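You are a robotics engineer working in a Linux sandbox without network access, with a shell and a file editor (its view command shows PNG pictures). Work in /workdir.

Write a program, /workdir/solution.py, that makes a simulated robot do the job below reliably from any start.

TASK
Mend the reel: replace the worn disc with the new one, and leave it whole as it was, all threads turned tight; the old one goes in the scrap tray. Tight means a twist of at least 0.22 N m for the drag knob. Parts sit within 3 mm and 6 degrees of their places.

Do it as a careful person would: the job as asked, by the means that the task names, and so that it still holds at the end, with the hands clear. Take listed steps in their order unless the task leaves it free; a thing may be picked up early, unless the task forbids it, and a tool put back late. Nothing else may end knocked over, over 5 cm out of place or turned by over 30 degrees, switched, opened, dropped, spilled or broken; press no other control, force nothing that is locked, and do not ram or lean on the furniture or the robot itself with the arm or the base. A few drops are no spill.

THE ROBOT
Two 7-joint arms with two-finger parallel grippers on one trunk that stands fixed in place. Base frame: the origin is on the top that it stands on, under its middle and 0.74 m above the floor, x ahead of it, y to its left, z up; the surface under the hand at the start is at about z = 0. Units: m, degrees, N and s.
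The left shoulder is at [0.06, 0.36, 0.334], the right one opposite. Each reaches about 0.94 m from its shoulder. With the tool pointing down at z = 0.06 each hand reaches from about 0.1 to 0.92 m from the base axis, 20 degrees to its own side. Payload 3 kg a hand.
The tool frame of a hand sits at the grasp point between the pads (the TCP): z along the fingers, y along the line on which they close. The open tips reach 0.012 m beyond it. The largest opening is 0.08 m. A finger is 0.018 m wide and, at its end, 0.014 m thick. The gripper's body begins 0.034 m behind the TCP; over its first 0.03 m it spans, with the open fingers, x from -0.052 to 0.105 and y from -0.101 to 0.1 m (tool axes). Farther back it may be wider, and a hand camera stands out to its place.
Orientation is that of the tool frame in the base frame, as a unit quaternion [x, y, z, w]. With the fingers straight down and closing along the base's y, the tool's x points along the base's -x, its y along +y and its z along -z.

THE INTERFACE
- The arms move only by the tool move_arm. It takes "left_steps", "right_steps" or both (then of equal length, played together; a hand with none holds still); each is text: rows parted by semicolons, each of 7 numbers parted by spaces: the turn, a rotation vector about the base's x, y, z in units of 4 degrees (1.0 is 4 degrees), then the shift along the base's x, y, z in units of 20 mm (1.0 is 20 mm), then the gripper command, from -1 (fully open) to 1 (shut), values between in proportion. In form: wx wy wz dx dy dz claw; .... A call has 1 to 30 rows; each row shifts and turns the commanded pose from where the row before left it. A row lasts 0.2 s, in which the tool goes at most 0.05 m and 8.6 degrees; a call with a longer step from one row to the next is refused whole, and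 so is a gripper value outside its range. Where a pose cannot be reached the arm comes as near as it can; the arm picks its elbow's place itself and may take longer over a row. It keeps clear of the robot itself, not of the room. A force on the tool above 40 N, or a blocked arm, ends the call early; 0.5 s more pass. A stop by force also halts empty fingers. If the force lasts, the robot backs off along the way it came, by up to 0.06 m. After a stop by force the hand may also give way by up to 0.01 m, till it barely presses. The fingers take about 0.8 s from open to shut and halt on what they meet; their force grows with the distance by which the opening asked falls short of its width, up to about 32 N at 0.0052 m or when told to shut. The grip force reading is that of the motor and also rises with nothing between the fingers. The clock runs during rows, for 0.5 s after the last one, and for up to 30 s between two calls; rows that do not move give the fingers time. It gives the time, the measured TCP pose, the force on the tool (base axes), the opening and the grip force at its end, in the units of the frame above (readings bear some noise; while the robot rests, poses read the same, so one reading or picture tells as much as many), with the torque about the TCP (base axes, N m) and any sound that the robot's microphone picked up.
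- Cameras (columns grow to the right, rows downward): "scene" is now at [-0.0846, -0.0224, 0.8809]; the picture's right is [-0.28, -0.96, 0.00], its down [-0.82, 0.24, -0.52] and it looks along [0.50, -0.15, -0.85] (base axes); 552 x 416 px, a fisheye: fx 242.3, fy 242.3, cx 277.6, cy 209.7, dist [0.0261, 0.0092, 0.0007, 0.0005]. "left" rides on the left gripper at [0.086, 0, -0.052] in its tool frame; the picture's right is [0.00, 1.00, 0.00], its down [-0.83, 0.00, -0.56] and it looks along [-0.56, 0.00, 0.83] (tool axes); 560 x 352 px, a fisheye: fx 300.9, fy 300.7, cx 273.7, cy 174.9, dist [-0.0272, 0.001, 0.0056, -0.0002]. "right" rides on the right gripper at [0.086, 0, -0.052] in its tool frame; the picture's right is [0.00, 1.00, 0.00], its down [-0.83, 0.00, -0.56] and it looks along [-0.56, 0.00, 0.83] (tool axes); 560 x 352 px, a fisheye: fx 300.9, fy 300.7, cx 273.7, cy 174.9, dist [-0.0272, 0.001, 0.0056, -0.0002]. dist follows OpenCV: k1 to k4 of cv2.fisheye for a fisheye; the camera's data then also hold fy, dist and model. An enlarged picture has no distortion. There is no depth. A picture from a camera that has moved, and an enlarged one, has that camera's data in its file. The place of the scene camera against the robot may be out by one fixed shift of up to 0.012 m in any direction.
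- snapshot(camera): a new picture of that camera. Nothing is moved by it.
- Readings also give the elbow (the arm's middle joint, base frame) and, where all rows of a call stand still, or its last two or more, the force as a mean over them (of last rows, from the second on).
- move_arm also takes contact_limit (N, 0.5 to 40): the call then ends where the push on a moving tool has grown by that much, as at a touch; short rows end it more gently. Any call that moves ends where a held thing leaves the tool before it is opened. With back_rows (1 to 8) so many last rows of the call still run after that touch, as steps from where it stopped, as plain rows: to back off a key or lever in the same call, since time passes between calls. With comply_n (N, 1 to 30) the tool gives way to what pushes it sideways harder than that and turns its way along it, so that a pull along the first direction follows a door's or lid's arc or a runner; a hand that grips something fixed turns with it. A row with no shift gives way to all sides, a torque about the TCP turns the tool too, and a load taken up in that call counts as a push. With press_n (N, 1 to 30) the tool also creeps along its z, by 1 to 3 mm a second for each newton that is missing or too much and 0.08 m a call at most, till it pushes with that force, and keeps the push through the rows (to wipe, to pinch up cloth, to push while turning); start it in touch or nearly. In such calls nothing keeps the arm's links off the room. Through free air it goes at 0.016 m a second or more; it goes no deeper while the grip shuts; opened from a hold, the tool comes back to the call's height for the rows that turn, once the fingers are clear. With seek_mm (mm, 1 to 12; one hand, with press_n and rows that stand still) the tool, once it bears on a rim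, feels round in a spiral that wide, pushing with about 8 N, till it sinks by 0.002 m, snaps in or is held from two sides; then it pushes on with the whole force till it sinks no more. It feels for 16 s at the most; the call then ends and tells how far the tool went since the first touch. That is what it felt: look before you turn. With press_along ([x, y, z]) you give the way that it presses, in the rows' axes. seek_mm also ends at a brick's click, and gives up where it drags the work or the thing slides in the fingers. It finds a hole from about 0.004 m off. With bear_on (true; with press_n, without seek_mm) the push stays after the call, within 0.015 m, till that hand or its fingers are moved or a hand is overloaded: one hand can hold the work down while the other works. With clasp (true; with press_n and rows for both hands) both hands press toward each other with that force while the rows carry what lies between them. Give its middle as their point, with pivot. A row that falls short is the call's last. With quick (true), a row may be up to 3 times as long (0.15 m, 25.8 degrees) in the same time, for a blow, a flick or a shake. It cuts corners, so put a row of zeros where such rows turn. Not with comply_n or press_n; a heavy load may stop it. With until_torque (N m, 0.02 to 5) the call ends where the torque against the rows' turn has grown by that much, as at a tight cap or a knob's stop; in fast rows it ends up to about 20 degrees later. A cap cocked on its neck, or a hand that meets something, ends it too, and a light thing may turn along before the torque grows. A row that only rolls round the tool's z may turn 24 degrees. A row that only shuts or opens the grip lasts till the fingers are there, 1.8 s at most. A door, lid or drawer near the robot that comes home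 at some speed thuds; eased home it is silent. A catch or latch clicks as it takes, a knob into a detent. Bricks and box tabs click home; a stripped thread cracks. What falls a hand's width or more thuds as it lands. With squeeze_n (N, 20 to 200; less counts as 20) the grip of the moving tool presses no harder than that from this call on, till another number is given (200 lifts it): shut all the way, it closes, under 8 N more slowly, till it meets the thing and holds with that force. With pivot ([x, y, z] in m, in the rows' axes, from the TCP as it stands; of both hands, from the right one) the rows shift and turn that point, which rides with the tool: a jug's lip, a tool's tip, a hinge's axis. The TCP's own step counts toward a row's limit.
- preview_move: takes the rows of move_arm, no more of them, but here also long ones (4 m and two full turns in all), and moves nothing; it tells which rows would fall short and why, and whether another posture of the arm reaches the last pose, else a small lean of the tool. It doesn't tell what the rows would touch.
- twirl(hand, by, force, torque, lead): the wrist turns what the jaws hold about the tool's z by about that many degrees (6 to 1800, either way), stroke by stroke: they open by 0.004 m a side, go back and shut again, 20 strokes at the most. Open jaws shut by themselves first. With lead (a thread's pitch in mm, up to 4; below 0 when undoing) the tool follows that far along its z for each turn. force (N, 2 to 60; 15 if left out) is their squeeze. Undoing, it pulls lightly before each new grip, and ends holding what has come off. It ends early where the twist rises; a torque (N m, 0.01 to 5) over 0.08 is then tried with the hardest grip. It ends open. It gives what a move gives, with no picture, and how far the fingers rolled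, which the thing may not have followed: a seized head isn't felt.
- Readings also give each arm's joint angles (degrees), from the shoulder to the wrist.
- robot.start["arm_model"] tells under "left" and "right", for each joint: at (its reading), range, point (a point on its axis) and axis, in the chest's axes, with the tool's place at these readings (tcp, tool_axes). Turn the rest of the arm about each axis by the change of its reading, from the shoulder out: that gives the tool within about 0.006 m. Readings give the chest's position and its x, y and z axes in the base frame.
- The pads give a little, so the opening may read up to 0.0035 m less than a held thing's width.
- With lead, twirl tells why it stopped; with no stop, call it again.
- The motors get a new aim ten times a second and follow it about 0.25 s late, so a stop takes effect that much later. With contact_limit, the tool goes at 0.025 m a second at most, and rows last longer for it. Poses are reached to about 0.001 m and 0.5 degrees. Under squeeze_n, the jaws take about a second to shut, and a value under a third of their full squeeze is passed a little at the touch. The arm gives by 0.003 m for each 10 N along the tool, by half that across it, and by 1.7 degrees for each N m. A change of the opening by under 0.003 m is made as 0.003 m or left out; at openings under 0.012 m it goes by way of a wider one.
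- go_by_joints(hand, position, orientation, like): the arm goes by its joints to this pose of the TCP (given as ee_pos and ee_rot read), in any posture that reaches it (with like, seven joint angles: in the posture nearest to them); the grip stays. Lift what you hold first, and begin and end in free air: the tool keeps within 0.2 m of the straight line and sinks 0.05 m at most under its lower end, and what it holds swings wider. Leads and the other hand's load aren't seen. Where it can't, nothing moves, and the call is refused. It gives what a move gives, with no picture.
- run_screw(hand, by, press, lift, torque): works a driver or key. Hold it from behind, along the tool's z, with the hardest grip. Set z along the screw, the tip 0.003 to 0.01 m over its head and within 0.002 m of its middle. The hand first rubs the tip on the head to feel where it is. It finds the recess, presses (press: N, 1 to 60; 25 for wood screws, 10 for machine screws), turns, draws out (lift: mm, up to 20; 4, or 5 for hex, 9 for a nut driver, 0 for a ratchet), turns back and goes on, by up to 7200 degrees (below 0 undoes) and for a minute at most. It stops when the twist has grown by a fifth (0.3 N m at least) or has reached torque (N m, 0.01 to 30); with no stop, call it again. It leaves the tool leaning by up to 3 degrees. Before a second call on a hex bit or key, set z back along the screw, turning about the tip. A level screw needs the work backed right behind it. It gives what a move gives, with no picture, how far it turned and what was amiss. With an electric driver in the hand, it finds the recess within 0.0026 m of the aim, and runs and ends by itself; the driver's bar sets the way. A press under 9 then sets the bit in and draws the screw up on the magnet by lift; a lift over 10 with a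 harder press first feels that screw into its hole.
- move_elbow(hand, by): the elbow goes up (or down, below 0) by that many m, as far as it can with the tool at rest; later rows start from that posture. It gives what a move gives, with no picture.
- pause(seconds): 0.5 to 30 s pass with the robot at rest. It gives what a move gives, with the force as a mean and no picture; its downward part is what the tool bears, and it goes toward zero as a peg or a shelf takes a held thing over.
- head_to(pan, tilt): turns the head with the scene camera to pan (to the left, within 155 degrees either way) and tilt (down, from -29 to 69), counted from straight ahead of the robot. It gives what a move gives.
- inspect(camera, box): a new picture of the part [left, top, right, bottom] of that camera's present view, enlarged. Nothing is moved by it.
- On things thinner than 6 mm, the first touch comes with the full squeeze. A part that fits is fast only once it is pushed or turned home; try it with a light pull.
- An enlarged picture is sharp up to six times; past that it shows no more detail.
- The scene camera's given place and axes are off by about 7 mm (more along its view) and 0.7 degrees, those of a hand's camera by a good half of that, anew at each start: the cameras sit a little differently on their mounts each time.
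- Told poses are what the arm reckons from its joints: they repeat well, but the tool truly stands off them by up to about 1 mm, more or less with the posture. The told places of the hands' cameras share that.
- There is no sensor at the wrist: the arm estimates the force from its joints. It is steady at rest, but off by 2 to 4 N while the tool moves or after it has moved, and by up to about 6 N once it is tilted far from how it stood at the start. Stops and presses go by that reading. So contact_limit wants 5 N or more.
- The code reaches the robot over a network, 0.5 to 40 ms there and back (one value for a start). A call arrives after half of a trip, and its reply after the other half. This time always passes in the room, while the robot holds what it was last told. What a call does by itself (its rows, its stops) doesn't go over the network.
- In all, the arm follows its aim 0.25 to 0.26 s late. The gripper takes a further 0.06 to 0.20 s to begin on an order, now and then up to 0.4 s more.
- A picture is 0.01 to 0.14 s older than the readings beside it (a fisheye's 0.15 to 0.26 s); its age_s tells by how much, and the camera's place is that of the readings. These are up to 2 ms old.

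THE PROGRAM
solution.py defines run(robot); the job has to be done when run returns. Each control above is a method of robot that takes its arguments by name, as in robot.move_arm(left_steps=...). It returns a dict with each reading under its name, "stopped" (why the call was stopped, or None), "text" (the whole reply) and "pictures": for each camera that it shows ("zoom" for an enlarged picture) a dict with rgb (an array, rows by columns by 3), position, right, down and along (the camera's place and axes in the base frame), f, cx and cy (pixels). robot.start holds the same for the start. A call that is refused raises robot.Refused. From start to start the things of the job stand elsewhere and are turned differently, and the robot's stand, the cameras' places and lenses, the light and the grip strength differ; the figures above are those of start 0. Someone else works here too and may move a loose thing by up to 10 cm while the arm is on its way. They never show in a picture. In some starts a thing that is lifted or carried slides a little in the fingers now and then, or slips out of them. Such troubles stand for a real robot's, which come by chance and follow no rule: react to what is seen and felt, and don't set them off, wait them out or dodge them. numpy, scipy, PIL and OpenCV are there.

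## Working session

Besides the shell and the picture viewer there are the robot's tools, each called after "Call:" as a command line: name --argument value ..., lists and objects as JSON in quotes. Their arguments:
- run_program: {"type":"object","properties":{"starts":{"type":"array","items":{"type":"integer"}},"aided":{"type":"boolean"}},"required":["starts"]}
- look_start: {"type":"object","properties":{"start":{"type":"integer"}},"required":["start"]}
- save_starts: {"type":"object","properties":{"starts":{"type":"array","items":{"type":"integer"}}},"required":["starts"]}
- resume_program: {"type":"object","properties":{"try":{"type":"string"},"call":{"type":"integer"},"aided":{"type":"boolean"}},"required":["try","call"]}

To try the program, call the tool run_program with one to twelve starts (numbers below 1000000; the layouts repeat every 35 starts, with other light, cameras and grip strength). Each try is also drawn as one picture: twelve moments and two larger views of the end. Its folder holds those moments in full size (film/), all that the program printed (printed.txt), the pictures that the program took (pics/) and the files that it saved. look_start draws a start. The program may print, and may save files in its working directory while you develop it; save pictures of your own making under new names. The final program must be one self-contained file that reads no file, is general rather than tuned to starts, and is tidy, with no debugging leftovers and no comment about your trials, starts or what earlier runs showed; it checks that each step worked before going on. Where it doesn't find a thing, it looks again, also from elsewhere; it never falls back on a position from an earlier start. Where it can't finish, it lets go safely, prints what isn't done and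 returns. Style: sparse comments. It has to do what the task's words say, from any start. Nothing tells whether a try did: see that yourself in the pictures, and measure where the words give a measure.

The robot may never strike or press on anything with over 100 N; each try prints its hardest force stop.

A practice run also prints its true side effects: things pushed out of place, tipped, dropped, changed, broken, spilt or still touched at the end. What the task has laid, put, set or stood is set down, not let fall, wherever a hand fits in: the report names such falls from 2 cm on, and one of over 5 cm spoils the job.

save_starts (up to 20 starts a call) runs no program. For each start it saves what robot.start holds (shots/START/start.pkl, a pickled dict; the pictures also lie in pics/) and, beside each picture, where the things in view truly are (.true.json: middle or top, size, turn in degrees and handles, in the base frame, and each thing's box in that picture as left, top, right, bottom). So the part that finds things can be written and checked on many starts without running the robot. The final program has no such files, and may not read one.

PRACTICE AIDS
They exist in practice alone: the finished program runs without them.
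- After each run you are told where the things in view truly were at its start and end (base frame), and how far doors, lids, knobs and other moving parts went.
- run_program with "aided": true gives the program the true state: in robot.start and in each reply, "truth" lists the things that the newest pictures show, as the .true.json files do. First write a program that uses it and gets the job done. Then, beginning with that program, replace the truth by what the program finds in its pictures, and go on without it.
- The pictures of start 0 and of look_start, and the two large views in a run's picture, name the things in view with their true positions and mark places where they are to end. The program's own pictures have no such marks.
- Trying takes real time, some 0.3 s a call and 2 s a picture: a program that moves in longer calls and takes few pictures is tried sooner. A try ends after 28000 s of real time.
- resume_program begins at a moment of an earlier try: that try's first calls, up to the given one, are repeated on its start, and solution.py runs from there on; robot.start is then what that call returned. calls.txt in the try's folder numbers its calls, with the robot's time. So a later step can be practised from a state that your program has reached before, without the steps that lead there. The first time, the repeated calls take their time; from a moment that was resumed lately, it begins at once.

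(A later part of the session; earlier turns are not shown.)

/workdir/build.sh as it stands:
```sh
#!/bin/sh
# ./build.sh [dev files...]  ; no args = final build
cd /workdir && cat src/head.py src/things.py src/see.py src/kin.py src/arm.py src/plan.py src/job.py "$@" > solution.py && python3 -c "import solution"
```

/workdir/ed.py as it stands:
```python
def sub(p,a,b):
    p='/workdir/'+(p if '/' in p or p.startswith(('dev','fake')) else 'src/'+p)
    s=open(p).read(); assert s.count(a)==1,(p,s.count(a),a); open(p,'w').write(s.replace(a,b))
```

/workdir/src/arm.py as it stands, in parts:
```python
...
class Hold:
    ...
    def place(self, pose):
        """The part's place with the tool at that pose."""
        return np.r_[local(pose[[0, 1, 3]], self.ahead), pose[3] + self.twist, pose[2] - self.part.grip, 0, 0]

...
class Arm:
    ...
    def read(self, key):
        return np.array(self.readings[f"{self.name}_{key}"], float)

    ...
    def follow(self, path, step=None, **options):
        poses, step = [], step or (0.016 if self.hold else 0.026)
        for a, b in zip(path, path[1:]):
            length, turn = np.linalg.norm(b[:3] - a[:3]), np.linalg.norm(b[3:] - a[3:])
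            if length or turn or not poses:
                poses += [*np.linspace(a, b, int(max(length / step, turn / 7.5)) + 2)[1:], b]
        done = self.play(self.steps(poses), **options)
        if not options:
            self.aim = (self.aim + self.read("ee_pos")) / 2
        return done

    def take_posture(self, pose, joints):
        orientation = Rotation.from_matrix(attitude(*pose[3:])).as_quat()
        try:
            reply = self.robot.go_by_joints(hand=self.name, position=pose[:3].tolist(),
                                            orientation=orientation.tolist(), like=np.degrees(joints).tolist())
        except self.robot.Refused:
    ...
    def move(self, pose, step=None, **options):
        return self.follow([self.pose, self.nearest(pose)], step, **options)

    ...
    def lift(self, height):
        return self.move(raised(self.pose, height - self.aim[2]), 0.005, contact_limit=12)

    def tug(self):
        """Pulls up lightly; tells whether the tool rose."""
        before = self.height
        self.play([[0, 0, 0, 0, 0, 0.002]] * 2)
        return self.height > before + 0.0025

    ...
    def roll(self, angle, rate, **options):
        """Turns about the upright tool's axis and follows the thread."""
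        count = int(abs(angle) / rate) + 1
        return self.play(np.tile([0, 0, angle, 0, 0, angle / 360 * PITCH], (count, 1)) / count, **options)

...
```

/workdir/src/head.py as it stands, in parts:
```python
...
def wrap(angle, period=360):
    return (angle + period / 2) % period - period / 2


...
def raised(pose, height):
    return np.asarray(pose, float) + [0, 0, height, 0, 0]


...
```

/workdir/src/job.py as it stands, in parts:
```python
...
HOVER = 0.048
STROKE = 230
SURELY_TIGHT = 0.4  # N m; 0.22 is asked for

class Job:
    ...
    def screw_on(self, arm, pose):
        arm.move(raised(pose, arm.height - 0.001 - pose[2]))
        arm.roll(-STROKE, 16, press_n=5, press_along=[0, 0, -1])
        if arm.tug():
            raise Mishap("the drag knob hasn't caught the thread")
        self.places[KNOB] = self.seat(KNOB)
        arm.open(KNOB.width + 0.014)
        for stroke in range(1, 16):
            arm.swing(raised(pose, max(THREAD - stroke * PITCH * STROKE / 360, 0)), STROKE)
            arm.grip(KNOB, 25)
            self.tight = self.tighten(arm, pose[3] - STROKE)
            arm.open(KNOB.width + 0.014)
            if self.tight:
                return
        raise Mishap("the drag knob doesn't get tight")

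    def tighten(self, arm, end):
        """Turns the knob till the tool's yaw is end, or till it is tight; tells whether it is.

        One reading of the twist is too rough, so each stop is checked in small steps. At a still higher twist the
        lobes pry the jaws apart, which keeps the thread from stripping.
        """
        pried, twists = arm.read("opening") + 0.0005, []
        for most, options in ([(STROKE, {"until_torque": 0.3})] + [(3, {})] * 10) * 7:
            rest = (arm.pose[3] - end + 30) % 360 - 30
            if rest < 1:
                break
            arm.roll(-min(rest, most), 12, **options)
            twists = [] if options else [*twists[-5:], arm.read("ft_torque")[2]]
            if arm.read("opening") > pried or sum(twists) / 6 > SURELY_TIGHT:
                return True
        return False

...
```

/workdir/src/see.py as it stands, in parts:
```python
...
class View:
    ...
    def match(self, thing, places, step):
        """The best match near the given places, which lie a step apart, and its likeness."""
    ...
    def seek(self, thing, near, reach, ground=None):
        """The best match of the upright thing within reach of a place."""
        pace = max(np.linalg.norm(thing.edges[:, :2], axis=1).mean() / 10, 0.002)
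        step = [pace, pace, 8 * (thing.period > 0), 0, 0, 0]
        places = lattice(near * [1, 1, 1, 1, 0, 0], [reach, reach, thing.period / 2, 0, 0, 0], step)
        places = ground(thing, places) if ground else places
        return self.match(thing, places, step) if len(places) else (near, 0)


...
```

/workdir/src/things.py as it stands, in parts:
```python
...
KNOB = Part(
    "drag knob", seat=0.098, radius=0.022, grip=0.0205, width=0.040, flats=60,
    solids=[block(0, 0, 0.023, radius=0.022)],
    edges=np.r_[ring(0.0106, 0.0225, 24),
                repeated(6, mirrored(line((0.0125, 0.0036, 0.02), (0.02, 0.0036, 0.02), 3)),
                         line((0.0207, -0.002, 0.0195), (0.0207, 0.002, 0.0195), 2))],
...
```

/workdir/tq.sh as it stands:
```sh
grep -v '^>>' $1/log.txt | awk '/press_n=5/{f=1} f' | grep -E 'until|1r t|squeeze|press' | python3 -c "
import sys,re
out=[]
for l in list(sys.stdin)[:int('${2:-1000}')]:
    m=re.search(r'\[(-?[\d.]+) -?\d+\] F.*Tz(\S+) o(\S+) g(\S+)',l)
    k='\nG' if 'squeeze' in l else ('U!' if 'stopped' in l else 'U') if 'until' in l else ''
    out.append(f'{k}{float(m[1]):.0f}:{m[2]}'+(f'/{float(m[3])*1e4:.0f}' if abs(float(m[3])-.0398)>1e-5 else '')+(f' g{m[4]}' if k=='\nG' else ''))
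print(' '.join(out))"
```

```bash
cd /workdir && for s in 37 38 39 41 42 43 44; do grep -E '^#' runs/020_start$s/log.txt | grep -A3 'press_n=5' | sed -E 's/ \[-?[0-9.]+ -?[0-9]+\] F/ F/; s/Tz.*//; s/\[0\.[0-9]+ -?0\.[0-9]+ (0\.[0-9]+)\]/z\1/; s/F\[\S+ \S+ /F/; s/ mo l//' | paste - - - -; done; grep -h 'press_n=8' runs/020_*/log.txt | cut -c1-210 | head -30
```

```text
#251* 15r press_n=5 t592 z0.1241 F5.6] 	#252* 2r t593 z0.1241 F-7.4] 	#253 2r t594 z0.1241 F0.5] 	#254 12r t597 z0.1233 F0.0] 
#248* 15r press_n=5 t628 z0.1236 F1.9] 	#249* 2r t628 z0.1236 F-9.1] 	#250 2r t630 z0.1236 F-0.5] 	#251 12r t633 z0.1233 F1.5] 
#296* 15r press_n=5 t719 z0.1237 F6.8] 	#297* 2r t720 z0.1237 F-5.1] 	#298 2r t721 z0.1236 F0.9] 	#299 12r t724 z0.1221 F-0.4] 
#250* 15r press_n=5 t605 z0.1237 F3.5] 	#251* 2r t606 z0.1237 F-9.1] 	#252 2r t607 z0.1236 F0.2] 	#253 12r t610 z0.1226 F0.4] 
#274* 15r press_n=5 t648 z0.1242 F6.2] 	#275* 2r t648 z0.1242 F-6.0] 	#276 2r t650 z0.1242 F0.1] 	#277 12r t653 z0.1223 F1.3] 
#279* 15r press_n=5 t673 z0.1243 F3.6] 	#280* 2r t674 z0.1244 F-7.5] 	#281 2r t676 z0.1243 F0.1] 	#282 12r t679 z0.1226 F0.2] 
#251* 15r press_n=5 t614 z0.1268 F4.7] 	#252* 2r t615 z0.1268 F-7.0] 	#253 2r t616 z0.1265 F0.5] 	#254 12r t619 z0.1218 F0.3] 
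#96 mo l* 8r press_n=8 t179 [0.4039 0.101 0.022] [-179.0 0] F[-1.8 -0.3 7.3] Tz0.0 o0.0413 g27.9 
#235 mo l* 8r press_n=8 t574 [0.32 -0.1987 0.1017] [106.5 0] F[-2.8 6.1 7.4] Tz-0.14 o0.0189 g28.2 
#1490 mo l* 8r press_n=8 t2799 [0.3265 -0.0394 0.0222] [136.2 0] F[0.1 1.1 7.8] Tz0.04 o0.0413 g27.1 
#245 mo l* 8r press_n=8 t583 [0.1702 -0.0512 0.0968] [-90.8 1] F[-1.1 -2.8 1.4] Tz0.06 o0.0239 g28.3 
#247 mo l* 8r press_n=8 t586 [0.1701 -0.0511 0.0956] [-90.8 1] F[-0.1 -1.0 8.4] Tz-0.05 o0.0239 g28.3 
#279 mo l* 8r press_n=8 t680 [0.1694 -0.0489 0.1031] [119.3 1] F[-0.8 7.1 2.3] Tz0.12 o0.0189 g28.2 
#233 mo l* 8r press_n=8 t566 [0.2702 -0.049 0.1023] [135.5 -0] F[0.1 1.8 7.4] Tz0.0 o0.0188 g29.3 
#123 mo l* 8r press_n=8 t254 [0.2688 -0.2814 0.017] [-90.3 0] F[-0.4 -1.1 7.7] Tz0.05 o0.0239 g30.8 
#96 mo l* 8r press_n=8 t177 [0.3612 -0.2631 0.0257] [-45.3 -0] F[-0.8 -1.1 7.6] Tz0.23 o0.0413 g31.4 
#249 mo l* 8r press_n=8 t610 [0.27 -0.1499 0.1273] [150.0 0] F[-0.8 1.0 8.0] Tz0.03 o0.0395 g25.7 
#96 mo l* 8r press_n=8 t181 [0.3761 -0.1065 0.0221] [0.1 0] F[-1.3 0.5 7.8] Tz-0.02 o0.0413 g27.9 
#96 mo l* 8r press_n=8 t181 [0.3503 -0.0207 0.0242] [-179.9 -0] F[-1.9 -1.4 8.2] Tz0.04 o0.041 g27.9 
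#363 mo l* 8r press_n=8 t657 [0.2963 -0.1277 0.1026] [29.0 -0] F[-1.0 4.0 6.7] Tz-0.02 o0.0192 g25.9 
#365 mo l* 8r press_n=8 t660 [0.2964 -0.1277 0.1025] [29.1 0] F[-0.3 4.2 6.2] Tz0.02 o0.0192 g24.4 
```

```bash
cd /workdir && cat > lg.sh <<'E'
awk -v a="^#$2 " -v b="^#$3 " '$0~a{f=1} f&&/^#/{n=substr($1,2)+0; if(n>='$3')exit} f' runs/$1/log.txt | grep -v ' 0\.[0-3][0-9] \[' | cut -c1-${4:-170}
E
sh lg.sh 020_start41 226 238; sh lg.sh 020_start49 356 370
```

```text
#226 mo l 15r contact=8 t546 [0.3582 0.0912 0.0138] [-164.7 0] F[2.2 0.1 0.4] Tz0.05 o0.0332 g0.1 
#227 mo l 3r squeeze=30 t547 [0.3583 0.0913 0.0138] [-164.7 0] F[2.2 0.1 0.6] Tz0.05 o0.0188 g29.7 
      TRUTH brass collar [0.359, 0.091, 0.005] y-96.0 t0
#228 mo l* 11r contact=12 t550 [0.358 0.091 0.0611] [-164.7 0] F[1.7 -0.9 -2.1] Tz-0.05 o0.0188 g29.9 
      TRUTH brass collar [0.359, 0.091, 0.053] y-96.0 t0
#230 mo l* 26r t559 [0.2698 -0.0489 0.1427] [135.4 -0] F[1.3 -0.1 -0.8] Tz0.03 o0.0188 g29.6 
      TRUTH brass collar [0.27, -0.05, 0.133] y-157.0 t1
#231 mo l* 5r contact=8 t560 [0.27 -0.0489 0.1327] [135.4 -0] F[1.8 -0.8 -0.1] Tz0.02 o0.0188 g29.4 
      TRUTH brass collar [0.27, -0.05, 0.123] y-157.0 t1
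#232 mo l* 22r contact=6 t564 [0.2702 -0.0489 0.1095] [135.4 -0] F[1.2 -0.1 -0.9] Tz-0.05 o0.0188 g29.8 stopped in row 14 (left hand): TOUCH
      TRUTH brass collar [0.271, -0.05, 0.1] y-157.0 t1
#233 mo l* 8r press_n=8 t566 [0.2702 -0.049 0.1023] [135.5 -0] F[0.1 1.8 7.4] Tz0.0 o0.0188 g29.3 
      TRUTH brass collar [0.271, -0.05, 0.093] y-157.0 t0
#234 mo l* 7r contact=6 t567 [0.2702 -0.0491 0.1022] [135.5 0] F[1.3 0.3 1.5] Tz-0.02 o0.0188 g29.9 stopped in row 2 (left hand): TOUCH
#235 mo l 2r t568 [0.2702 -0.0491 0.1021] [135.5 0] F[1.4 -0.2 0.4] Tz-0.02 o0.0288 g0.0 
#236 mo l 10r contact=12 t570 [0.2698 -0.0491 0.1427] [135.5 0] F[3.1 -0.6 -0.9] Tz0.02 o0.0288 g0.0 
>> see p0237 left brass collar 0.59 [0.2699 -0.0489 0.087] [390.0 0.0 0.0] err [-1.1 1.1 0.0] 0.2s
>> STEP ('fit' 'drag knob')
#356 mo l 15r contact=8 t637 [0.4153 -0.263 0.014] [14.5 -0] F[0.5 0.6 0.1] Tz0.06 o0.0332 g0.1 
#357 mo l 3r squeeze=30 t639 [0.4157 -0.2619 0.0138] [14.5 -0] F[0.7 0.2 1.0] Tz-0.05 o0.02 g25.4 
      TRUTH brass collar [0.415, -0.262, 0.005] y-20.0 t0
#358 mo l* 11r contact=12 t641 [0.4159 -0.2627 0.0623] [14.5 -0] F[-0.7 1.7 -0.1] Tz-0.22 o0.02 g25.4 
      TRUTH brass collar [0.415, -0.263, 0.054] y-20.0 t0
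#360 mo l* 21r t650 [0.2966 -0.1275 0.1431] [29.1 -0] F[0.1 -0.3 0.6] Tz0.0 o0.02 g25.4 
      TRUTH brass collar [0.296, -0.128, 0.135] y-6.0 t0
#361 mo l* 6r contact=8 t652 [0.2965 -0.1283 0.1331] [29.1 -0] F[0.4 0.3 1.5] Tz-0.12 o0.02 g25.5 
      TRUTH brass collar [0.295, -0.129, 0.125] y-6.0 t0
#362 mo l* 22r contact=6 t655 [0.2965 -0.1282 0.1081] [29.0 -0] F[-2.1 1.5 0.8] Tz-0.03 o0.0192 g25.4 stopped in row 15 (left hand): TOUCH
      TRUTH brass collar [0.297, -0.128, 0.1] y8.0 t13
#363 mo l* 8r press_n=8 t657 [0.2963 -0.1277 0.1026] [29.0 -0] F[-1.0 4.0 6.7] Tz-0.02 o0.0192 g25.9 
      TRUTH brass collar [0.297, -0.128, 0.095] y8.0 t13
#364 mo l* 7r contact=6 t658 [0.2964 -0.1277 0.1026] [29.1 0] F[-0.2 0.0 2.5] Tz0.01 o0.0192 g25.4 stopped in row 2 (left hand): TOUCH
      TRUTH brass collar [0.297, -0.128, 0.095] y7.0 t12
#365 mo l* 8r press_n=8 t660 [0.2964 -0.1277 0.1025] [29.1 0] F[-0.3 4.2 6.2] Tz0.02 o0.0192 g24.4 
      TRUTH brass collar [0.297, -0.128, 0.094] y7.0 t12
#366 mo l 2r t662 [0.2963 -0.1277 0.1024] [29.0 0] F[0.0 -0.4 2.2] Tz0.02 o0.0288 g0.1 
      TRUTH brass collar [0.297, -0.127, 0.093] y8.0 t0
#367 mo l 10r contact=12 t664 [0.2962 -0.1284 0.1417] [29.0 0] F[0.2 0.0 0.4] Tz-0.2 o0.0288 g0.1 
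>> see p0368 left brass collar 0.51 [0.2971 -0.1271 0.087] [524.0 0.0 0.0] err [0.1 -0.1 0.0] 0.4s
>> STEP ('fit' 'drag knob')
#369 mo l 2r t666 [0.2962 -0.1284 0.1415] [29.4 0] F[0.9 0.4 0.3] Tz-0.2 o0.054 g0.1 
```

```bash
cd /workdir && python3 - <<'E'
from ed import sub
sub('job.py','STROKE = 230\n','STROKE = 4 * KNOB.flats\n')
sub('job.py','arm.roll(-STROKE, 16, press_n=5','arm.roll(KNOB.flats - STROKE, 16, press_n=5')
sub('job.py','''        pried, twists = arm.read("opening") + 0.0005, []
''','''        openings, twists = [arm.read("opening")], []
''')
sub('job.py','''            if arm.read("opening") > pried or sum(twists) / 6 > SURELY_TIGHT:
''','''            openings.append(arm.read("opening"))
            if sum(twists) / 6 > SURELY_TIGHT or openings[-1] > min(openings) + 0.0005:
''')
sub('arm.py','''        if not options:
            self.aim = (self.aim + self.read("ee_pos")) / 2
        return done
''','''        if not options:
            self.trim()
        return done

    def trim(self):
        """In free air, brings the aim in line with the reading, which may itself be a millimetre off."""
        error = self.read("ee_pos") - self.aim
        self.aim = self.aim + error - np.clip(error, -0.001, 0.001) / 2
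''')
sub('arm.py','''        self.aim = (self.aim + self.read("ee_pos")) / 2

    def open''','''        self.trim()

    def open''')
sub('arm.py','''        return self.move(raised(self.pose, height - self.aim[2]), 0.005, contact_limit=12)
''','''        done = self.move(raised(self.pose, height - self.aim[2]), 0.005, contact_limit=12)
        self.trim()
        return done
''')
sub('arm.py','self.height > before + 0.0025','self.height > before + 0.0015')
sub('see.py','''        return self.match(thing, places, step) if len(places) else (near, 0)
''','''        place, likeness = self.match(thing, places, step) if len(places) else (near.copy(), 0)
        place[2] = near[2] + wrap(place[2] - near[2], thing.period or 360)
        return place, likeness
''')
E
grep -E '^#|MISHAP' runs/020_start45/log.txt | grep -B0 -E '2r t' | head -0; sh lg.sh 020_start45 207 213 150; sh lg.sh 020_start39 111 116 150;  sh lg.sh 020_start42 131 136 150; grep -E '^#' runs/020_start44/log.txt | sed -n 20,62p | grep -A1 ' 10r t' | grep -v '^--' | awk '{print $4,$8,$13}' | paste - - | paste - - - -
```

```text
#131 mo l 25r contact=8 t272 [0.2212 -0.099 0.0765] [-82.3 -0] F[-0.6 -1.2 0.7] Tz0.06 o0.0458 g0.1 stopped in row 25 (left hand): TOUCH
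#132 mo l 3r squeeze=30 t274 [0.2208 -0.099 0.0765] [-82.3 -0] F[-3.8 -0.2 -0.2] Tz0.06 o0.0331 g30.7 
      TRUTH line spool [0.221, -0.1, 0.058] y-89.0 t0
#133 mo l* 20r contact=12 t277 [0.2211 -0.0988 0.1485] [-82.1 -0] F[-0.7 -1.5 -1.9] Tz-0.08 o0.0 g21.1 stopped in row 15 (left hand): the held thing l
      TRUTH line spool [0.22, -0.1, 0.058] y-84.0 t0
>> MISHAP the spool left the fingers
#134 mo l 2r t278 [0.2213 -0.0987 0.1482] [-82.1 -0] F[0.3 -2.2 -0.2] Tz-0.03 o0.012 g0.0 
10r 0.1195] -1.7]	2r 0.1195] -10.0]	10r 0.121] -0.6]	2r 0.121] -9.9]	10r 0.1216] -1.2]	2r 0.1216] -10.8]	10r 0.1221] 0.3]	2r 0.1221] -8.9]
10r 0.1229] 0.7]	2r 0.1229] -8.9]	10r 0.1233] -0.1]	2r 0.1234] -9.5]	10r 0.1239] -0.9]	2r 0.1239] -10.1]	10r 0.1241] -0.4]	2r 0.1241] -9.8]
10r 0.1248] -1.0]	2r 0.1248] -9.0]			
```

```bash
cd /workdir && grep -n "STROKE = \|def trim\|before + 0.0015\|openings\|near\[2\] + wrap" src/*.py; cat > lg.sh <<'E'
awk '/^#/{n=substr($1,2)+0} n>='$2' && n<'$3 runs/$1/log.txt | grep -v ' 0\.[0-3][0-9] \[' | cut -c1-${4:-170}
E
sh lg.sh 020_start45 208 213 150; sh lg.sh 020_start39 111 115 150; grep -A14 MISHAP runs/020_start45/log.txt | tail -12 | cut -c1-150
```

```text
src/arm.py:111:    def trim(self):
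src/arm.py:145:        return self.height > before + 0.0015
src/job.py:5:STROKE = 4 * KNOB.flats
src/job.py:323:        openings, twists = [arm.read("opening")], []
src/job.py:330:            openings.append(arm.read("opening"))
src/job.py:331:            if sum(twists) / 6 > SURELY_TIGHT or openings[-1] > min(openings) + 0.0005:
src/see.py:80:        place[2] = near[2] + wrap(place[2] - near[2], thing.period or 360)
#208 mo r 29r contact=8 t459 [0.2284 -0.0599 0.0452] [135.2 35] F[-0.4 -0.1 0.8] Tz0.12 o0.0581 g0.1 
#209 mo r 3r squeeze=30 t460 [0.2284 -0.0595 0.0453] [135.1 35] F[2.2 0.5 0.4] Tz0.13 o0.0529 g27.9 
#210 mo r* 22r contact=12 t462 [0.2284 -0.0594 0.0665] [135.2 35] F[0.1 -1.1 -2.1] Tz0.0 o0.0149 g0.0 stopped in row 5 (right hand): the held thing le
>> MISHAP the worn disc left the fingers
#211 mo r 2r t463 [0.2284 -0.0592 0.0663] [135.2 35] F[-0.3 0.0 -1.9] Tz0.08 o0.0267 g0.1 
#212 mo r 15r contact=12 t466 [0.2281 -0.0594 0.1312] [135.1 35] F[0.7 -0.4 -2.1] Tz0.1 o0.0267 g0.1 
#112 mo l* 30r t227 [0.2972 0.3347 0.3125] [29.4 0] F[-0.4 0.6 0.2] Tz0.13 o0.0189 g28.3 
      TRUTH brass collar [0.296, 0.334, 0.303] y-82.0 t0
#113 mo l* 30r t229 [0.298 0.3342 0.3121] [60.8 0] F[0.3 1.2 0.6] Tz0.09 o0.0 g7.1 heard: thud | stopped in row 6 (left hand): the held thing left the
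      TRUTH brass collar [0.297, 0.333, 0.005] y-58.0 t0
>> MISHAP the brass collar left the fingers
#114 mo l 2r t230 [0.2979 0.3342 0.312] [60.8 0] F[0.4 1.4 0.5] Tz0.11 o0.012 g0.1 
#214 mo r 30r t475 [0.3528 -0.3506 0.4402] [180.0 -0] F[0.5 0.6 -1.5] Tz0.03 o0.0267 g0.0 
#215 mo r 11r t478 [0.2798 -0.5801 0.4396] [180.0 -0] F[0.8 1.4 -0.2] Tz0.08 o0.0267 g0.1 
>> see p0216 scene leaflet 0.70 [0.3439 0.0665 0.0] [44.0 0.0 0.0]  0.6s
>> see p0217 scene scrap tray 0.84 [0.0198 0.1634 0.0] [104.0 0.0 0.0] err [-4.2 -1.6 0.0] 0.4s
>> see p0218 scene worn disc 0.61 [0.226 -0.0569 0.028] [495.0 0.0 0.0] err [-0.0 0.1 0.0] 0.3s
>> see p0219 scene worn disc 0.61 [0.2252 -0.0568 0.028] [495.0 0.0 0.0] err [-0.8 0.2 0.0] 0.4s
>> see p0220 scene new disc 0.80 [0.3194 -0.1878 0.0] [45.0 0.0 0.0] err [0.4 -1.8 0.0] 0.3s
>> see p0220 scene new disc 0.00 [0.2264 -0.057 0.028] [45.0 0.0 0.0] err [-92.6 129.0 28.0] 0.2s
>> see p0220 scene new disc 0.80 [0.3204 -0.1879 -0.0015] [44.0 1.0 -1.0] err [1.4 -1.9 -1.5] 0.2s
>> see p0221 scene spool 0.87 [0.4611 -0.1944 0.0] [3.0 0.0 0.0] err [1.1 -1.4 0.0] 0.2s
>> see p0221 scene spool 0.10 [0.2254 -0.0563 0.0802] [42.0 0.0 0.0] err [-234.6 136.7 80.2] 0.2s
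>> see p0221 scene spool 0.87 [0.4613 -0.1945 -0.0002] [3.0 -0.0 -0.0] err [1.3 -1.5 -0.2] 0.1s
```

```bash
cd /workdir && ./build.sh dev.py
```

```text
(no output)
```

Call:
run_program --starts '[36,50,51,52,53,54,70,74,75,78,80,83]' --aided true

```text
start 36: the program ran to its end; ended at 761 s after 307 calls; force stops 0; side effects: none; picture: runs/021_start36/film.png
truly, at the start (base frame, m): new disc middle [0.301, -0.385, 0.005], turned 143.0 degrees; line spool middle [0.32, -0.2, 0.058], turned -90.0 degrees; reel crank middle [0.32, -0.2, 0.091], turned -90.0 degrees; brass collar middle [0.32, -0.2, 0.092], turned -90.0 degrees; drag knob middle [0.32, -0.2, 0.109], turned -90.0 degrees; scrap top [0.214, -0.006, 0.004], turned -91.0 degrees; leaflet middle [0.579, -0.105, 0.133], turned -95.0 degrees
truly, at the end (base frame, m): new disc middle [0.32, -0.2, 0.033], turned 23.0 degrees; line spool middle [0.321, -0.2, 0.058], turned -89.0 degrees; reel crank middle [0.32, -0.2, 0.091], turned -89.0 degrees; brass collar middle [0.32, -0.201, 0.092], turned -51.0 degrees; drag knob middle [0.32, -0.2, 0.109], turned 140.0 degrees; worn disc middle [0.215, -0.006, 0.009], turned 179.0 degrees; scrap top [0.214, -0.006, 0.004], turned -91.0 degrees
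The new disc is in, the drag knob is tight and the worn disc lies in the scrap tray.
t 759.8 cpu 105

start 50: the program ran to its end; ended at 739 s after 297 calls; force stops 0; side effects: none; picture: runs/021_start50/film.png
truly, at the start (base frame, m): new disc middle [0.291, -0.336, 0.005], turned 58.0 degrees; line spool middle [0.297, -0.127, 0.058], turned -45.0 degrees; reel crank middle [0.297, -0.127, 0.091], turned -45.0 degrees; brass collar middle [0.297, -0.127, 0.092], turned -45.0 degrees; drag knob middle [0.297, -0.127, 0.109], turned -45.0 degrees; scrap top [0.113, 0.152, 0.004], turned -30.0 degrees; leaflet middle [0.46, 0.108, 0.133], turned -54.0 degrees
truly, at the end (base frame, m): new disc middle [0.297, -0.127, 0.033], turned -17.0 degrees; line spool middle [0.297, -0.128, 0.058], turned -46.0 degrees; reel crank middle [0.298, -0.127, 0.091], turned -45.0 degrees; brass collar middle [0.297, -0.127, 0.092], turned 68.0 degrees; drag knob middle [0.297, -0.127, 0.109], turned 121.0 degrees; worn disc middle [0.107, 0.146, 0.009], turned 20.0 degrees; scrap top [0.113, 0.152, 0.004], turned -30.0 degrees
The new disc is in, the drag knob is tight and the worn disc lies in the scrap tray.
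t 737.7 cpu 101

start 51: the program ran to its end; ended at 802 s after 378 calls; force stops 0; side effects: none; picture: runs/021_start51/film.png
truly, at the start (base frame, m): new disc middle [0.356, -0.165, 0.005], turned -72.0 degrees; line spool middle [0.226, -0.057, 0.058], turned -45.0 degrees; reel crank middle [0.226, -0.057, 0.091], turned -45.0 degrees; brass collar middle [0.226, -0.057, 0.092], turned -45.0 degrees; drag knob middle [0.226, -0.057, 0.109], turned -45.0 degrees; scrap top [0.074, 0.165, 0.004], turned -20.0 degrees; leaflet middle [0.424, 0.134, 0.133], turned -48.0 degrees
truly, at the end (base frame, m): new disc middle [0.227, -0.056, 0.033], turned -68.0 degrees; line spool middle [0.227, -0.056, 0.058], turned -52.0 degrees; reel crank middle [0.226, -0.057, 0.091], turned -46.0 degrees; brass collar middle [0.226, -0.057, 0.092], turned 95.0 degrees; drag knob middle [0.226, -0.057, 0.109], turned 176.0 degrees; worn disc middle [0.063, 0.176, 0.009], turned -79.0 degrees; scrap top [0.074, 0.165, 0.004], turned -20.0 degrees
#214 Setback: the new disc left the fingers.
The new disc is in, the drag knob is tight and the worn disc lies in the scrap tray.
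t 801.3 cpu 115

start 52: the program ran to its end; ended at 817 s after 334 calls; force stops 0; side effects: none; picture: runs/021_start52/film.png
truly, at the start (base frame, m): new disc middle [0.39, -0.141, 0.005], turned -154.0 degrees; line spool middle [0.226, -0.057, 0.058], turned -45.0 degrees; reel crank middle [0.226, -0.057, 0.091], turned -45.0 degrees; brass collar middle [0.226, -0.057, 0.092], turned -45.0 degrees; drag knob middle [0.226, -0.057, 0.109], turned -45.0 degrees; scrap top [0.005, 0.197, 0.004], turned -9.0 degrees; leaflet middle [0.407, 0.137, 0.133], turned -34.0 degrees
truly, at the end (base frame, m): new disc middle [0.226, -0.056, 0.033], turned -180.0 degrees; line spool middle [0.226, -0.057, 0.058], turned -48.0 degrees; reel crank middle [0.226, -0.057, 0.091], turned -45.0 degrees; brass collar middle [0.226, -0.056, 0.092], turned -142.0 degrees; drag knob middle [0.226, -0.057, 0.109], turned -175.0 degrees; worn disc middle [0.008, 0.203, 0.009], turned -69.0 degrees; scrap top [0.005, 0.197, 0.004], turned -9.0 degrees
The new disc is in, the drag knob is tight and the worn disc lies in the scrap tray.
t 815.7 cpu 131

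start 53: the program ran to its end; ended at 747 s after 301 calls; force stops 0; side effects: none; picture: runs/021_start53/film.png
truly, at the start (base frame, m): new disc middle [0.149, -0.209, 0.005], turned 154.0 degrees; line spool middle [0.32, -0.2, 0.058], turned -90.0 degrees; reel crank middle [0.32, -0.2, 0.091], turned -90.0 degrees; brass collar middle [0.32, -0.2, 0.092], turned -90.0 degrees; drag knob middle [0.32, -0.2, 0.109], turned -90.0 degrees; scrap top [0.278, -0.021, 0.004], turned -96.0 degrees; leaflet middle [0.539, -0.187, 0.133], turned -94.0 degrees; scrap tray middle [0.278, -0.021, 0.011], turned -96.0 degrees
truly, at the end (base frame, m): line spool middle [0.32, -0.2, 0.058], turned -89.0 degrees; reel crank middle [0.32, -0.2, 0.091], turned -89.0 degrees; brass collar middle [0.32, -0.2, 0.092], turned -90.0 degrees; drag knob middle [0.32, -0.2, 0.109], turned 148.0 degrees; worn disc middle [0.278, -0.021, 0.009], turned 174.0 degrees; scrap top [0.278, -0.021, 0.004], turned -96.0 degrees
The new disc is in, the drag knob is tight and the worn disc lies in the scrap tray.
t 746.1 cpu 103

start 54: the program ran to its end; ended at 74 s after 88 calls; force stops 0; side effects: none; picture: runs/021_start54/film.png
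truly, at the start (base frame, m): new disc middle [0.288, -0.399, 0.005], turned 5.0 degrees; line spool middle [0.17, -0.15, 0.058], turned -90.0 degrees; reel crank middle [0.17, -0.15, 0.091], turned -90.0 degrees; brass collar middle [0.17, -0.15, 0.092], turned -90.0 degrees; drag knob middle [0.17, -0.15, 0.109], turned -90.0 degrees; scrap top [0.149, 0.125, 0.004], turned -58.0 degrees; leaflet middle [0.46, -0.066, 0.133], turned -89.0 degrees
truly, at the end (base frame, m): new disc middle [0.288, -0.399, 0.005], turned 5.0 degrees; line spool middle [0.17, -0.15, 0.058], turned -90.0 degrees; reel crank middle [0.17, -0.15, 0.091], turned -90.0 degrees; brass collar middle [0.17, -0.15, 0.092], turned -90.0 degrees; drag knob middle [0.17, -0.15, 0.109], turned -90.0 degrees; scrap top [0.149, 0.125, 0.004], turned -58.0 degrees
Stopped, as the left arm finds no clear way. Not done: fitting the new disc, fitting the drag knob, scrapping the worn disc.
t 74.2 cpu 23

start 70: the program ran to its end; ended at 847 s after 374 calls; force stops 0; side effects: none; picture: runs/021_start70/film.png
truly, at the start (base frame, m): new disc middle [0.069, -0.168, 0.005], turned -173.0 degrees; line spool middle [0.22, -0.15, 0.058], turned -90.0 degrees; reel crank middle [0.22, -0.15, 0.091], turned -90.0 degrees; brass collar middle [0.22, -0.15, 0.092], turned -90.0 degrees; drag knob middle [0.22, -0.15, 0.109], turned -90.0 degrees; scrap top [0.102, 0.154, 0.004], turned -78.0 degrees; leaflet middle [0.465, -0.166, 0.133], turned -95.0 degrees
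truly, at the end (base frame, m): line spool middle [0.221, -0.15, 0.058], turned -92.0 degrees; reel crank middle [0.22, -0.15, 0.091], turned -89.0 degrees; brass collar middle [0.22, -0.151, 0.092], turned -127.0 degrees; drag knob middle [0.22, -0.15, 0.109], turned 134.0 degrees; worn disc middle [0.094, 0.138, 0.009], turned 127.0 degrees; scrap top [0.101, 0.153, 0.004], turned -78.0 degrees
#134 Setback: the spool left the fingers.
#181 Setback: the worn disc left the fingers.
The new disc is in, the drag knob is tight and the worn disc lies in the scrap tray.
t 846.2 cpu 115

start 74: the program ran to its end; ended at 823 s after 385 calls; force stops 1, the hardest at 40 N; side effects: none; picture: runs/021_start74/film.png
truly, at the start (base frame, m): new disc middle [0.246, -0.245, 0.005], turned 45.0 degrees; line spool middle [0.17, -0.05, 0.058], turned -90.0 degrees; reel crank middle [0.17, -0.05, 0.091], turned -90.0 degrees; drag knob middle [0.17, -0.05, 0.109], turned -90.0 degrees; scrap top [0.063, 0.164, 0.004], turned -65.0 degrees; leaflet middle [0.439, -0.113, 0.133], turned -98.0 degrees
truly, at the end (base frame, m): new disc middle [0.17, -0.05, 0.033], turned 30.0 degrees; line spool middle [0.17, -0.05, 0.058], turned -93.0 degrees; reel crank middle [0.17, -0.05, 0.091], turned -91.0 degrees; brass collar middle [0.17, -0.05, 0.092], turned -83.0 degrees; drag knob middle [0.17, -0.05, 0.109], turned -170.0 degrees; worn disc middle [0.065, 0.164, 0.009], turned 175.0 degrees; scrap top [0.063, 0.164, 0.004], turned -65.0 degrees
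The new disc is in, the drag knob is tight and the worn disc lies in the scrap tray.
t 822.1 cpu 99

start 75: the program ran to its end; ended at 773 s after 347 calls; force stops 0; side effects: none; picture: runs/021_start75/film.png
truly, at the start (base frame, m): new disc middle [0.342, -0.146, 0.005], turned -17.0 degrees; line spool middle [0.226, -0.057, 0.058], turned -45.0 degrees; reel crank middle [0.226, -0.057, 0.091], turned -45.0 degrees; brass collar middle [0.226, -0.057, 0.092], turned -45.0 degrees; drag knob middle [0.226, -0.057, 0.109], turned -45.0 degrees; scrap top [0.108, 0.183, 0.004], turned -46.0 degrees; leaflet middle [0.485, 0.072, 0.133], turned -44.0 degrees
truly, at the end (base frame, m): new disc middle [0.226, -0.056, 0.033], turned 0.0 degrees; line spool middle [0.226, -0.057, 0.058], turned -45.0 degrees; reel crank middle [0.227, -0.057, 0.091], turned -44.0 degrees; brass collar middle [0.227, -0.057, 0.092], turned 96.0 degrees; drag knob middle [0.226, -0.057, 0.109], turned -179.0 degrees; worn disc middle [0.112, 0.187, 0.009], turned -94.0 degrees; scrap top [0.108, 0.183, 0.004], turned -46.0 degrees
The new disc is in, the drag knob is tight and the worn disc lies in the scrap tray.
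t 771.9 cpu 101

start 78: the program ran to its end; ended at 778 s after 321 calls; force stops 0; side effects: none; picture: runs/021_start78/film.png
truly, at the start (base frame, m): new disc middle [0.267, -0.296, 0.005], turned -72.0 degrees; line spool middle [0.297, -0.127, 0.058], turned -45.0 degrees; reel crank middle [0.297, -0.127, 0.091], turned -45.0 degrees; brass collar middle [0.297, -0.127, 0.092], turned -45.0 degrees; drag knob middle [0.297, -0.127, 0.109], turned -45.0 degrees; scrap top [0.103, 0.065, 0.004], turned -40.0 degrees; leaflet middle [0.378, 0.13, 0.133], turned -47.0 degrees
truly, at the end (base frame, m): new disc middle [0.297, -0.128, 0.033], turned -101.0 degrees; line spool middle [0.297, -0.128, 0.058], turned 23.0 degrees; reel crank middle [0.297, -0.128, 0.091], turned -46.0 degrees; brass collar middle [0.297, -0.127, 0.092], turned -15.0 degrees; drag knob middle [0.297, -0.127, 0.109], turned 178.0 degrees; worn disc middle [0.104, 0.065, 0.009], turned 49.0 degrees; scrap top [0.103, 0.065, 0.004], turned -40.0 degrees
#197 Setback: the spool left the fingers.
The new disc is in, the drag knob is tight and the worn disc lies in the scrap tray.
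t 777.1 cpu 115

start 80: the program ran to its end; ended at 948 s after 448 calls; force stops 0; side effects: none; picture: runs/021_start80/film.png
truly, at the start (base frame, m): new disc middle [0.319, -0.186, 0.005], turned 179.0 degrees; line spool middle [0.226, -0.057, 0.058], turned -45.0 degrees; reel crank middle [0.226, -0.057, 0.091], turned -45.0 degrees; drag knob middle [0.226, -0.057, 0.109], turned -45.0 degrees; scrap top [0.024, 0.165, 0.004], turned -76.0 degrees; leaflet middle [0.413, 0.13, 0.133], turned -46.0 degrees
truly, at the end (base frame, m): new disc middle [0.226, -0.057, 0.033], turned 76.0 degrees; line spool middle [0.226, -0.057, 0.058], turned -47.0 degrees; reel crank middle [0.226, -0.057, 0.091], turned -44.0 degrees; brass collar middle [0.226, -0.057, 0.092], turned -105.0 degrees; drag knob middle [0.226, -0.057, 0.109], turned 120.0 degrees; worn disc middle [0.011, 0.161, 0.009], turned -93.0 degrees; scrap top [0.024, 0.165, 0.004], turned -76.0 degrees
#215 Setback: the right arm finds no clear way.
#262 Setback: the new disc left the fingers.
#284 Setback: the fingers have missed the new disc.
The new disc is in, the drag knob is tight and the worn disc lies in the scrap tray.
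t 947.2 cpu 150

start 83: the program ran to its end; ended at 810 s after 340 calls; force stops 0; side effects: none; picture: runs/021_start83/film.png
truly, at the start (base frame, m): new disc middle [0.273, -0.346, 0.005], turned -172.0 degrees; line spool middle [0.32, -0.2, 0.058], turned -90.0 degrees; reel crank middle [0.32, -0.2, 0.091], turned -90.0 degrees; brass collar middle [0.32, -0.2, 0.092], turned -90.0 degrees; drag knob middle [0.32, -0.2, 0.109], turned -90.0 degrees; scrap top [0.264, 0.033, 0.004], turned -81.0 degrees; leaflet middle [0.562, -0.218, 0.133], turned -102.0 degrees
truly, at the end (base frame, m): new disc middle [0.32, -0.2, 0.033], turned 69.0 degrees; line spool middle [0.32, -0.2, 0.058], turned -89.0 degrees; reel crank middle [0.32, -0.2, 0.091], turned -89.0 degrees; brass collar middle [0.32, -0.2, 0.092], turned -158.0 degrees; drag knob middle [0.32, -0.2, 0.109], turned -160.0 degrees; worn disc middle [0.265, 0.032, 0.009], turned 8.0 degrees; scrap top [0.264, 0.033, 0.004], turned -81.0 degrees
#158 Setback: the fingers don't get down round the worn disc.
The new disc is in, the drag knob is tight and the worn disc lies in the scrap tray.
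t 808.5 cpu 131
```

```bash
cd /workdir && grep -v fingers runs/021_start54/log.txt | grep -v TRUTH | cut -c1-200 | awk '!/preview/ || c++<4' | head -40; grep -c preview runs/021_start54/log.txt
```

```text
#2 mo l 30r t8 [0.3629 0.4198 0.4398] [150.0 -0] F[0.0 -0.7 -0.6] Tz0.07 o0.08 g0.0 
#3 mo l 5r t10 [0.3393 0.5198 0.4401] [150.0 -0] F[0.6 -0.1 -1.3] Tz0.07 o0.08 g0.0 
#5 mo r 14r t15 [0.2796 -0.58 0.4402] [-150.0 -0] F[-1.3 -0.2 -2.2] Tz0.12 o0.08 g0.0 
#6 he l pan=-15 tilt=69 t16 [0.3395 0.5195 0.4401] [150.0 -0] F[1.8 -1.4 -0.1] Tz0.0 o0.08 g0.1 
>> see p0008 scene reel 0.74 [0.1836 -0.1434 0.0] [0.0 0.0 0.0]  0.4s
>> see p0009 scene reel 0.81 [0.1815 -0.1439 0.0046] [-0.0 0.0 0.0]  0.1s
>> see p0010 scene worn disc 0.25 [0.1893 -0.1537 0.028] [90.0 0.0 0.0]  0.2s
>> see p0010 scene spool 0.60 [0.1808 -0.1439 0.038] [53.0 0.0 0.0] err [10.8 6.1 0.0] 0.1s
>> see p0010 scene crank 0.46 [0.1808 -0.1442 0.078] [90.0 0.0 0.0] err [10.8 5.8 0.0] 0.2s
>> see p0010 scene brass collar 0.00 [0.1695 -0.1559 0.087] [90.0 0.0 0.0] err [-0.5 -5.9 0.0] 0.2s
>> see p0010 scene drag knob 0.69 [0.1813 -0.144 0.098] [89.0 0.0 0.0] err [11.3 6.0 0.0] 0.3s
>> see p0011 scene leaflet 0.79 [0.3777 -0.0611 0.0] [1.0 0.0 0.0]  0.2s
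>> see p0012 scene leaflet 0.70 [0.3765 -0.0615 0.0] [1.0 0.0 0.0]  0.2s
>> see p0013 scene scrap tray 0.85 [0.1621 0.1323 0.0] [-59.0 0.0 0.0] err [13.1 7.3 0.0] 0.3s
>> see p0014 scene scrap tray 0.85 [0.1615 0.1321 0.0] [-59.0 0.0 0.0] err [12.5 7.1 0.0] 0.2s
>> see p0015 scene new disc 0.46 [0.3023 -0.3929 0.0] [-0.0 0.0 0.0] err [14.3 6.1 0.0] 0.5s
>> see p0015 scene new disc 0.00 [0.1815 -0.1439 0.028] [-0.0 0.0 0.0] err [-106.5 255.1 28.0] 0.1s
>> see p0015 scene new disc 0.48 [0.3062 -0.3956 -0.0085] [10.0 7.0 -2.0] err [18.2 3.4 -8.5] 0.1s
>> see p0016 scene new disc 0.52 [0.3004 -0.3942 0.0] [-0.0 0.0 0.0] err [12.4 4.8 0.0] 0.1s
>> see p0016 scene new disc 0.00 [0.1815 -0.1439 0.028] [-0.0 0.0 0.0] err [-106.5 255.1 28.0] 0.1s
>> see p0016 scene new disc 0.54 [0.3027 -0.3947 -0.0033] [13.0 3.0 -3.0] err [14.7 4.3 -3.3] 0.1s
#17 mo l 2r t20 [0.3396 0.5195 0.4401] [150.0 -0] F[1.9 -1.3 -0.3] Tz0.0 o0.054 g0.0 
#18 preview_move 19r left hand would fall short: row 18, 19 (row 18: the arm would meet the other arm; short by 0.0 m and 45.0 degrees; no clear posture reaches the last pose from here; it does with t
#19 preview_move 19r left hand would fall short: row 18, 19 (row 18: the arm would meet the other arm; short by 0.0 m and 45.0 degrees; no clear posture reaches the last pose from here; it does with t
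#20 preview_move 19r left hand would fall short: row 18, 19 (row 18: the arm would meet the other arm; short by 0.0 m and 16.0 degrees; another posture of the arm reaches the last pose)
#21 preview_move 19r left hand would fall short: row 18, 19 (row 18: the arm would meet the other arm; short by 0.0 m and 16.0 degrees; another posture of the arm reaches the last pose)
#23 mo l 16r t26 [0.2964 0.2028 0.4398] [150.0 -0] F[1.1 2.0 0.2] Tz-0.08 o0.054 g0.2 
#24 go l  t30 [0.268 -0.1166 0.4403] [59.8 -0] F[1.6 0.7 -2.8] Tz-0.08 o0.054 g0.0 
#31 mo l 2r t32 [0.2679 -0.1166 0.44] [60.0 -0] F[1.6 0.7 -2.8] Tz-0.08 o0.054 g0.1 
#32 go l  t34 [0.2682 -0.1164 0.4404] [120.0 -0] F[0.3 0.2 -1.7] Tz0.08 o0.054 g0.1 
#39 mo l 4r t37 [0.2681 -0.1164 0.4405] [119.9 -0] F[0.5 0.4 -1.8] Tz0.08 o0.054 g0.1 
#40 go l  t39 [0.2685 -0.1164 0.4403] [150.0 -0] F[0.4 -0.3 -0.9] Tz0.02 o0.054 g0.0 
#47 mo l 4r t42 [0.2684 -0.1164 0.4403] [149.9 0] F[0.5 -0.2 -0.8] Tz0.02 o0.054 g0.0 
#48 go l  t44 [0.2687 -0.1169 0.4402] [89.9 -0] F[0.9 0.3 -1.4] Tz-0.02 o0.054 g0.0 
#55 mo l 4r t47 [0.2688 -0.1168 0.4402] [90.0 -0] F[0.9 0.3 -1.4] Tz-0.01 o0.054 g0.0 
#56 go l  t48 [0.2685 -0.1167 0.4399] [60.0 -0] F[2.2 0.9 0.0] Tz0.18 o0.054 g0.1 
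#63 mo l 2r t51 [0.2685 -0.1167 0.44] [60.3 -0] F[2.2 1.0 0.0] Tz0.18 o0.054 g0.1 
#64 go l  t54 [0.2683 -0.117 0.4395] [180.0 -0] F[0.0 2.7 1.6] Tz0.09 o0.054 g0.1 
#71 mo l 4r t58 [0.2684 -0.1169 0.4395] [179.9 0] F[0.8 -0.6 1.4] Tz0.15 o0.054 g0.1 
#72 go l  t59 [0.2685 -0.1172 0.4399] [119.9 0] F[0.3 0.8 -2.5] Tz0.03 o0.054 g0.0 
44
```

```bash
cd /workdir && grep -E -B4 -A4 'above|force limit|40 N|overload' runs/021_start74/log.txt | cut -c1-230 | head -20; for s in 36 50 51 52 53 70 74 75 78 80 83; do echo -n "$s $(grep -c preview runs/021_start$s/log.txt) $(sh tq.sh runs/021_start$s | grep -c 'U!') "; sh tq.sh runs/021_start$s | tail -1; done
```

```text
#97 mo l* 30r t187 [0.2994 0.0491 0.0943] [-179.9 -0] F[-0.6 1.1 2.6] Tz0.17 o0.0396 g31.5 
      TRUTH drag knob [0.3, 0.049, 0.084] y-120.0 t0
#98 mo l* 3r t188 [0.2992 0.0492 0.0688] [180.0 0] F[-0.4 0.5 3.8] Tz0.06 o0.0396 g31.4 
      TRUTH drag knob [0.299, 0.049, 0.058] y-120.0 t0
#99 mo l* 30r contact=6 t193 [0.2993 0.0492 0.0222] [180.0 0] F[-1.0 -0.4 2.2] Tz0.01 o0.0396 g31.8 stopped in row 25 (left hand): the force on the tool passed its limit at 40 N (the readings are from after the stop)
      TRUTH drag knob [0.299, 0.049, 0.012] y-120.0 t0
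#100 mo l* 8r press_n=8 t196 [0.2994 0.0491 0.022] [180.0 0] F[-0.6 0.4 5.5] Tz0.03 o0.0396 g32.0 
#101 mo l 2r t197 [0.2991 0.0489 0.021] [180.0 0] F[-1.9 -0.6 2.7] Tz0.1 o0.0495 g0.0 
#102 mo l 11r contact=12 t199 [0.2994 0.0493 0.0672] [180.0 0] F[0.0 -0.6 1.0] Tz-0.24 o0.0495 g0.0 
36 0 1 G151:-0.06 g23.3 U!99:-0.23 97:0.08 94:0.26 91:0.32 88:0.47 85:0.35 82:0.47 79:0.59
50 0 1 G133:0.08/396 g22.0 U!77:-0.16/396 76:0.33/396 73:0.43/396 70:0.43/396 67:0.47/396 64:0.56/396 61:0.58/396
51 24 3 G-166:-0.28 g23.9 U!177:0.0 174:0.04 171:0.05 168:-0.01 165:-0.02 162:-0.04 160:0.0 157:-0.02 154:0.0 150:0.06 148:0.07 U!137:-0.42 136:0.3 133:0.41 130:0.32 127:0.39 124:0.42 121:0.25 118:0.29 115:0.75
52 4 2 G-166:-0.05 g23.7 U!141:-0.29 139:0.14 136:0.45 134:0.4 131:0.35 128:0.51 125:0.55
53 0 1 G149:0.1 g21.5 U!105:0.05 103:0.34 100:0.41 97:0.42/397 94:0.47/397 91:0.7/397 88:0.57/397
70 0 3 G151:0.07/399 g22.8 U!89:-0.27/399 88:0.41/399 85:0.44/399 82:0.42/399 79:0.46/399 76:0.48/399 73:0.56/399
74 38 2 G150:-0.04 g24.5 U!111:0.1 109:0.04 106:0.2 103:0.37 100:0.36 97:-0.06 94:0.12 92:0.4 88:0.52 86:0.45 83:0.48 U!72:0.1 71:0.47 68:0.44/400 65:0.52/407
75 24 2 G-165:0.2/397 g21.8 U!133:-0.23/397 132:0.46/395 129:0.56/397 126:0.55/397 123:0.61/397 120:0.78/397
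78 0 1 G-169:0.17 g26.9 U!132:-0.23 130:0.45 127:0.5 124:0.42 121:0.73 118:0.73
80 41 3 G135:-0.09/400 g22.6 U!76:-0.37 74:0.36 71:0.31 68:0.3 65:0.51 62:0.55 59:0.64
83 0 2 G151:-0.08 g25.0 U!95:-0.36/397 94:0.32/397 91:0.28/397 88:0.47/397 85:0.29/397 82:0.59/397 79:0.56/397
```

```bash
cd /workdir && for d in runs/02[01]_*; do grep preview $d/log.txt | sed -E 's/.*(left|right) hand would fall short: row [0-9, to]+\(row [0-9]+: ([^;]*);.*/\1 \2/' | cut -c1-90 | sort | uniq -c | sed "s|^|${d#runs/} |"; done; grep -o 'line spool \[[^;]*' runs/021_start51/log.txt | uniq | tail -12 | paste - - -
```

```text
020_start37       4 left the arm would meet the robot's body
020_start39       2 left joint 1, 7 at its end (1 is at the shoulder)
020_start39      12 right the arm would meet the robot's body
020_start42       2 left the arm would meet the other arm
020_start42       4 left the arm would meet the robot's body
020_start49      87 left the arm would meet the other arm
021_start51      16 right the arm would meet the other arm
021_start51       8 right the arm would meet the robot's body
021_start52       4 right the arm would meet the other arm
021_start54      44 left the arm would meet the other arm
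021_start74       2 left joint 1, 7 at its end (1 is at the shoulder)
021_start74       3 right the arm would meet the other arm
021_start74      33 right the arm would meet the robot's body
021_start75      16 right the arm would meet the other arm
021_start75       8 right the arm would meet the robot's body
021_start80      12 right the arm would meet the other arm
021_start80      29 right the arm would meet the robot's body
line spool [0.226, -0.056, 0.15] y-45.0 t0	line spool [0.488, -0.195, 0.068] y-15.0 t0	line spool [0.488, -0.194, 0.068] y-15.0 t0
line spool [0.488, -0.194, 0.02] y-15.0 t0	line spool [0.488, -0.194, 0.069] y-15.0 t0	line spool [0.488, -0.194, 0.068] y-15.0 t0
line spool [0.227, -0.056, 0.149] y-46.0 t0	line spool [0.227, -0.056, 0.14] y-46.0 t0	line spool [0.226, -0.056, 0.08] y-47.0 t2
line spool [0.226, -0.056, 0.073] y-49.0 t1	line spool [0.227, -0.057, 0.058] y-51.0 t0	line spool [0.227, -0.056, 0.058] y-52.0 t0
```

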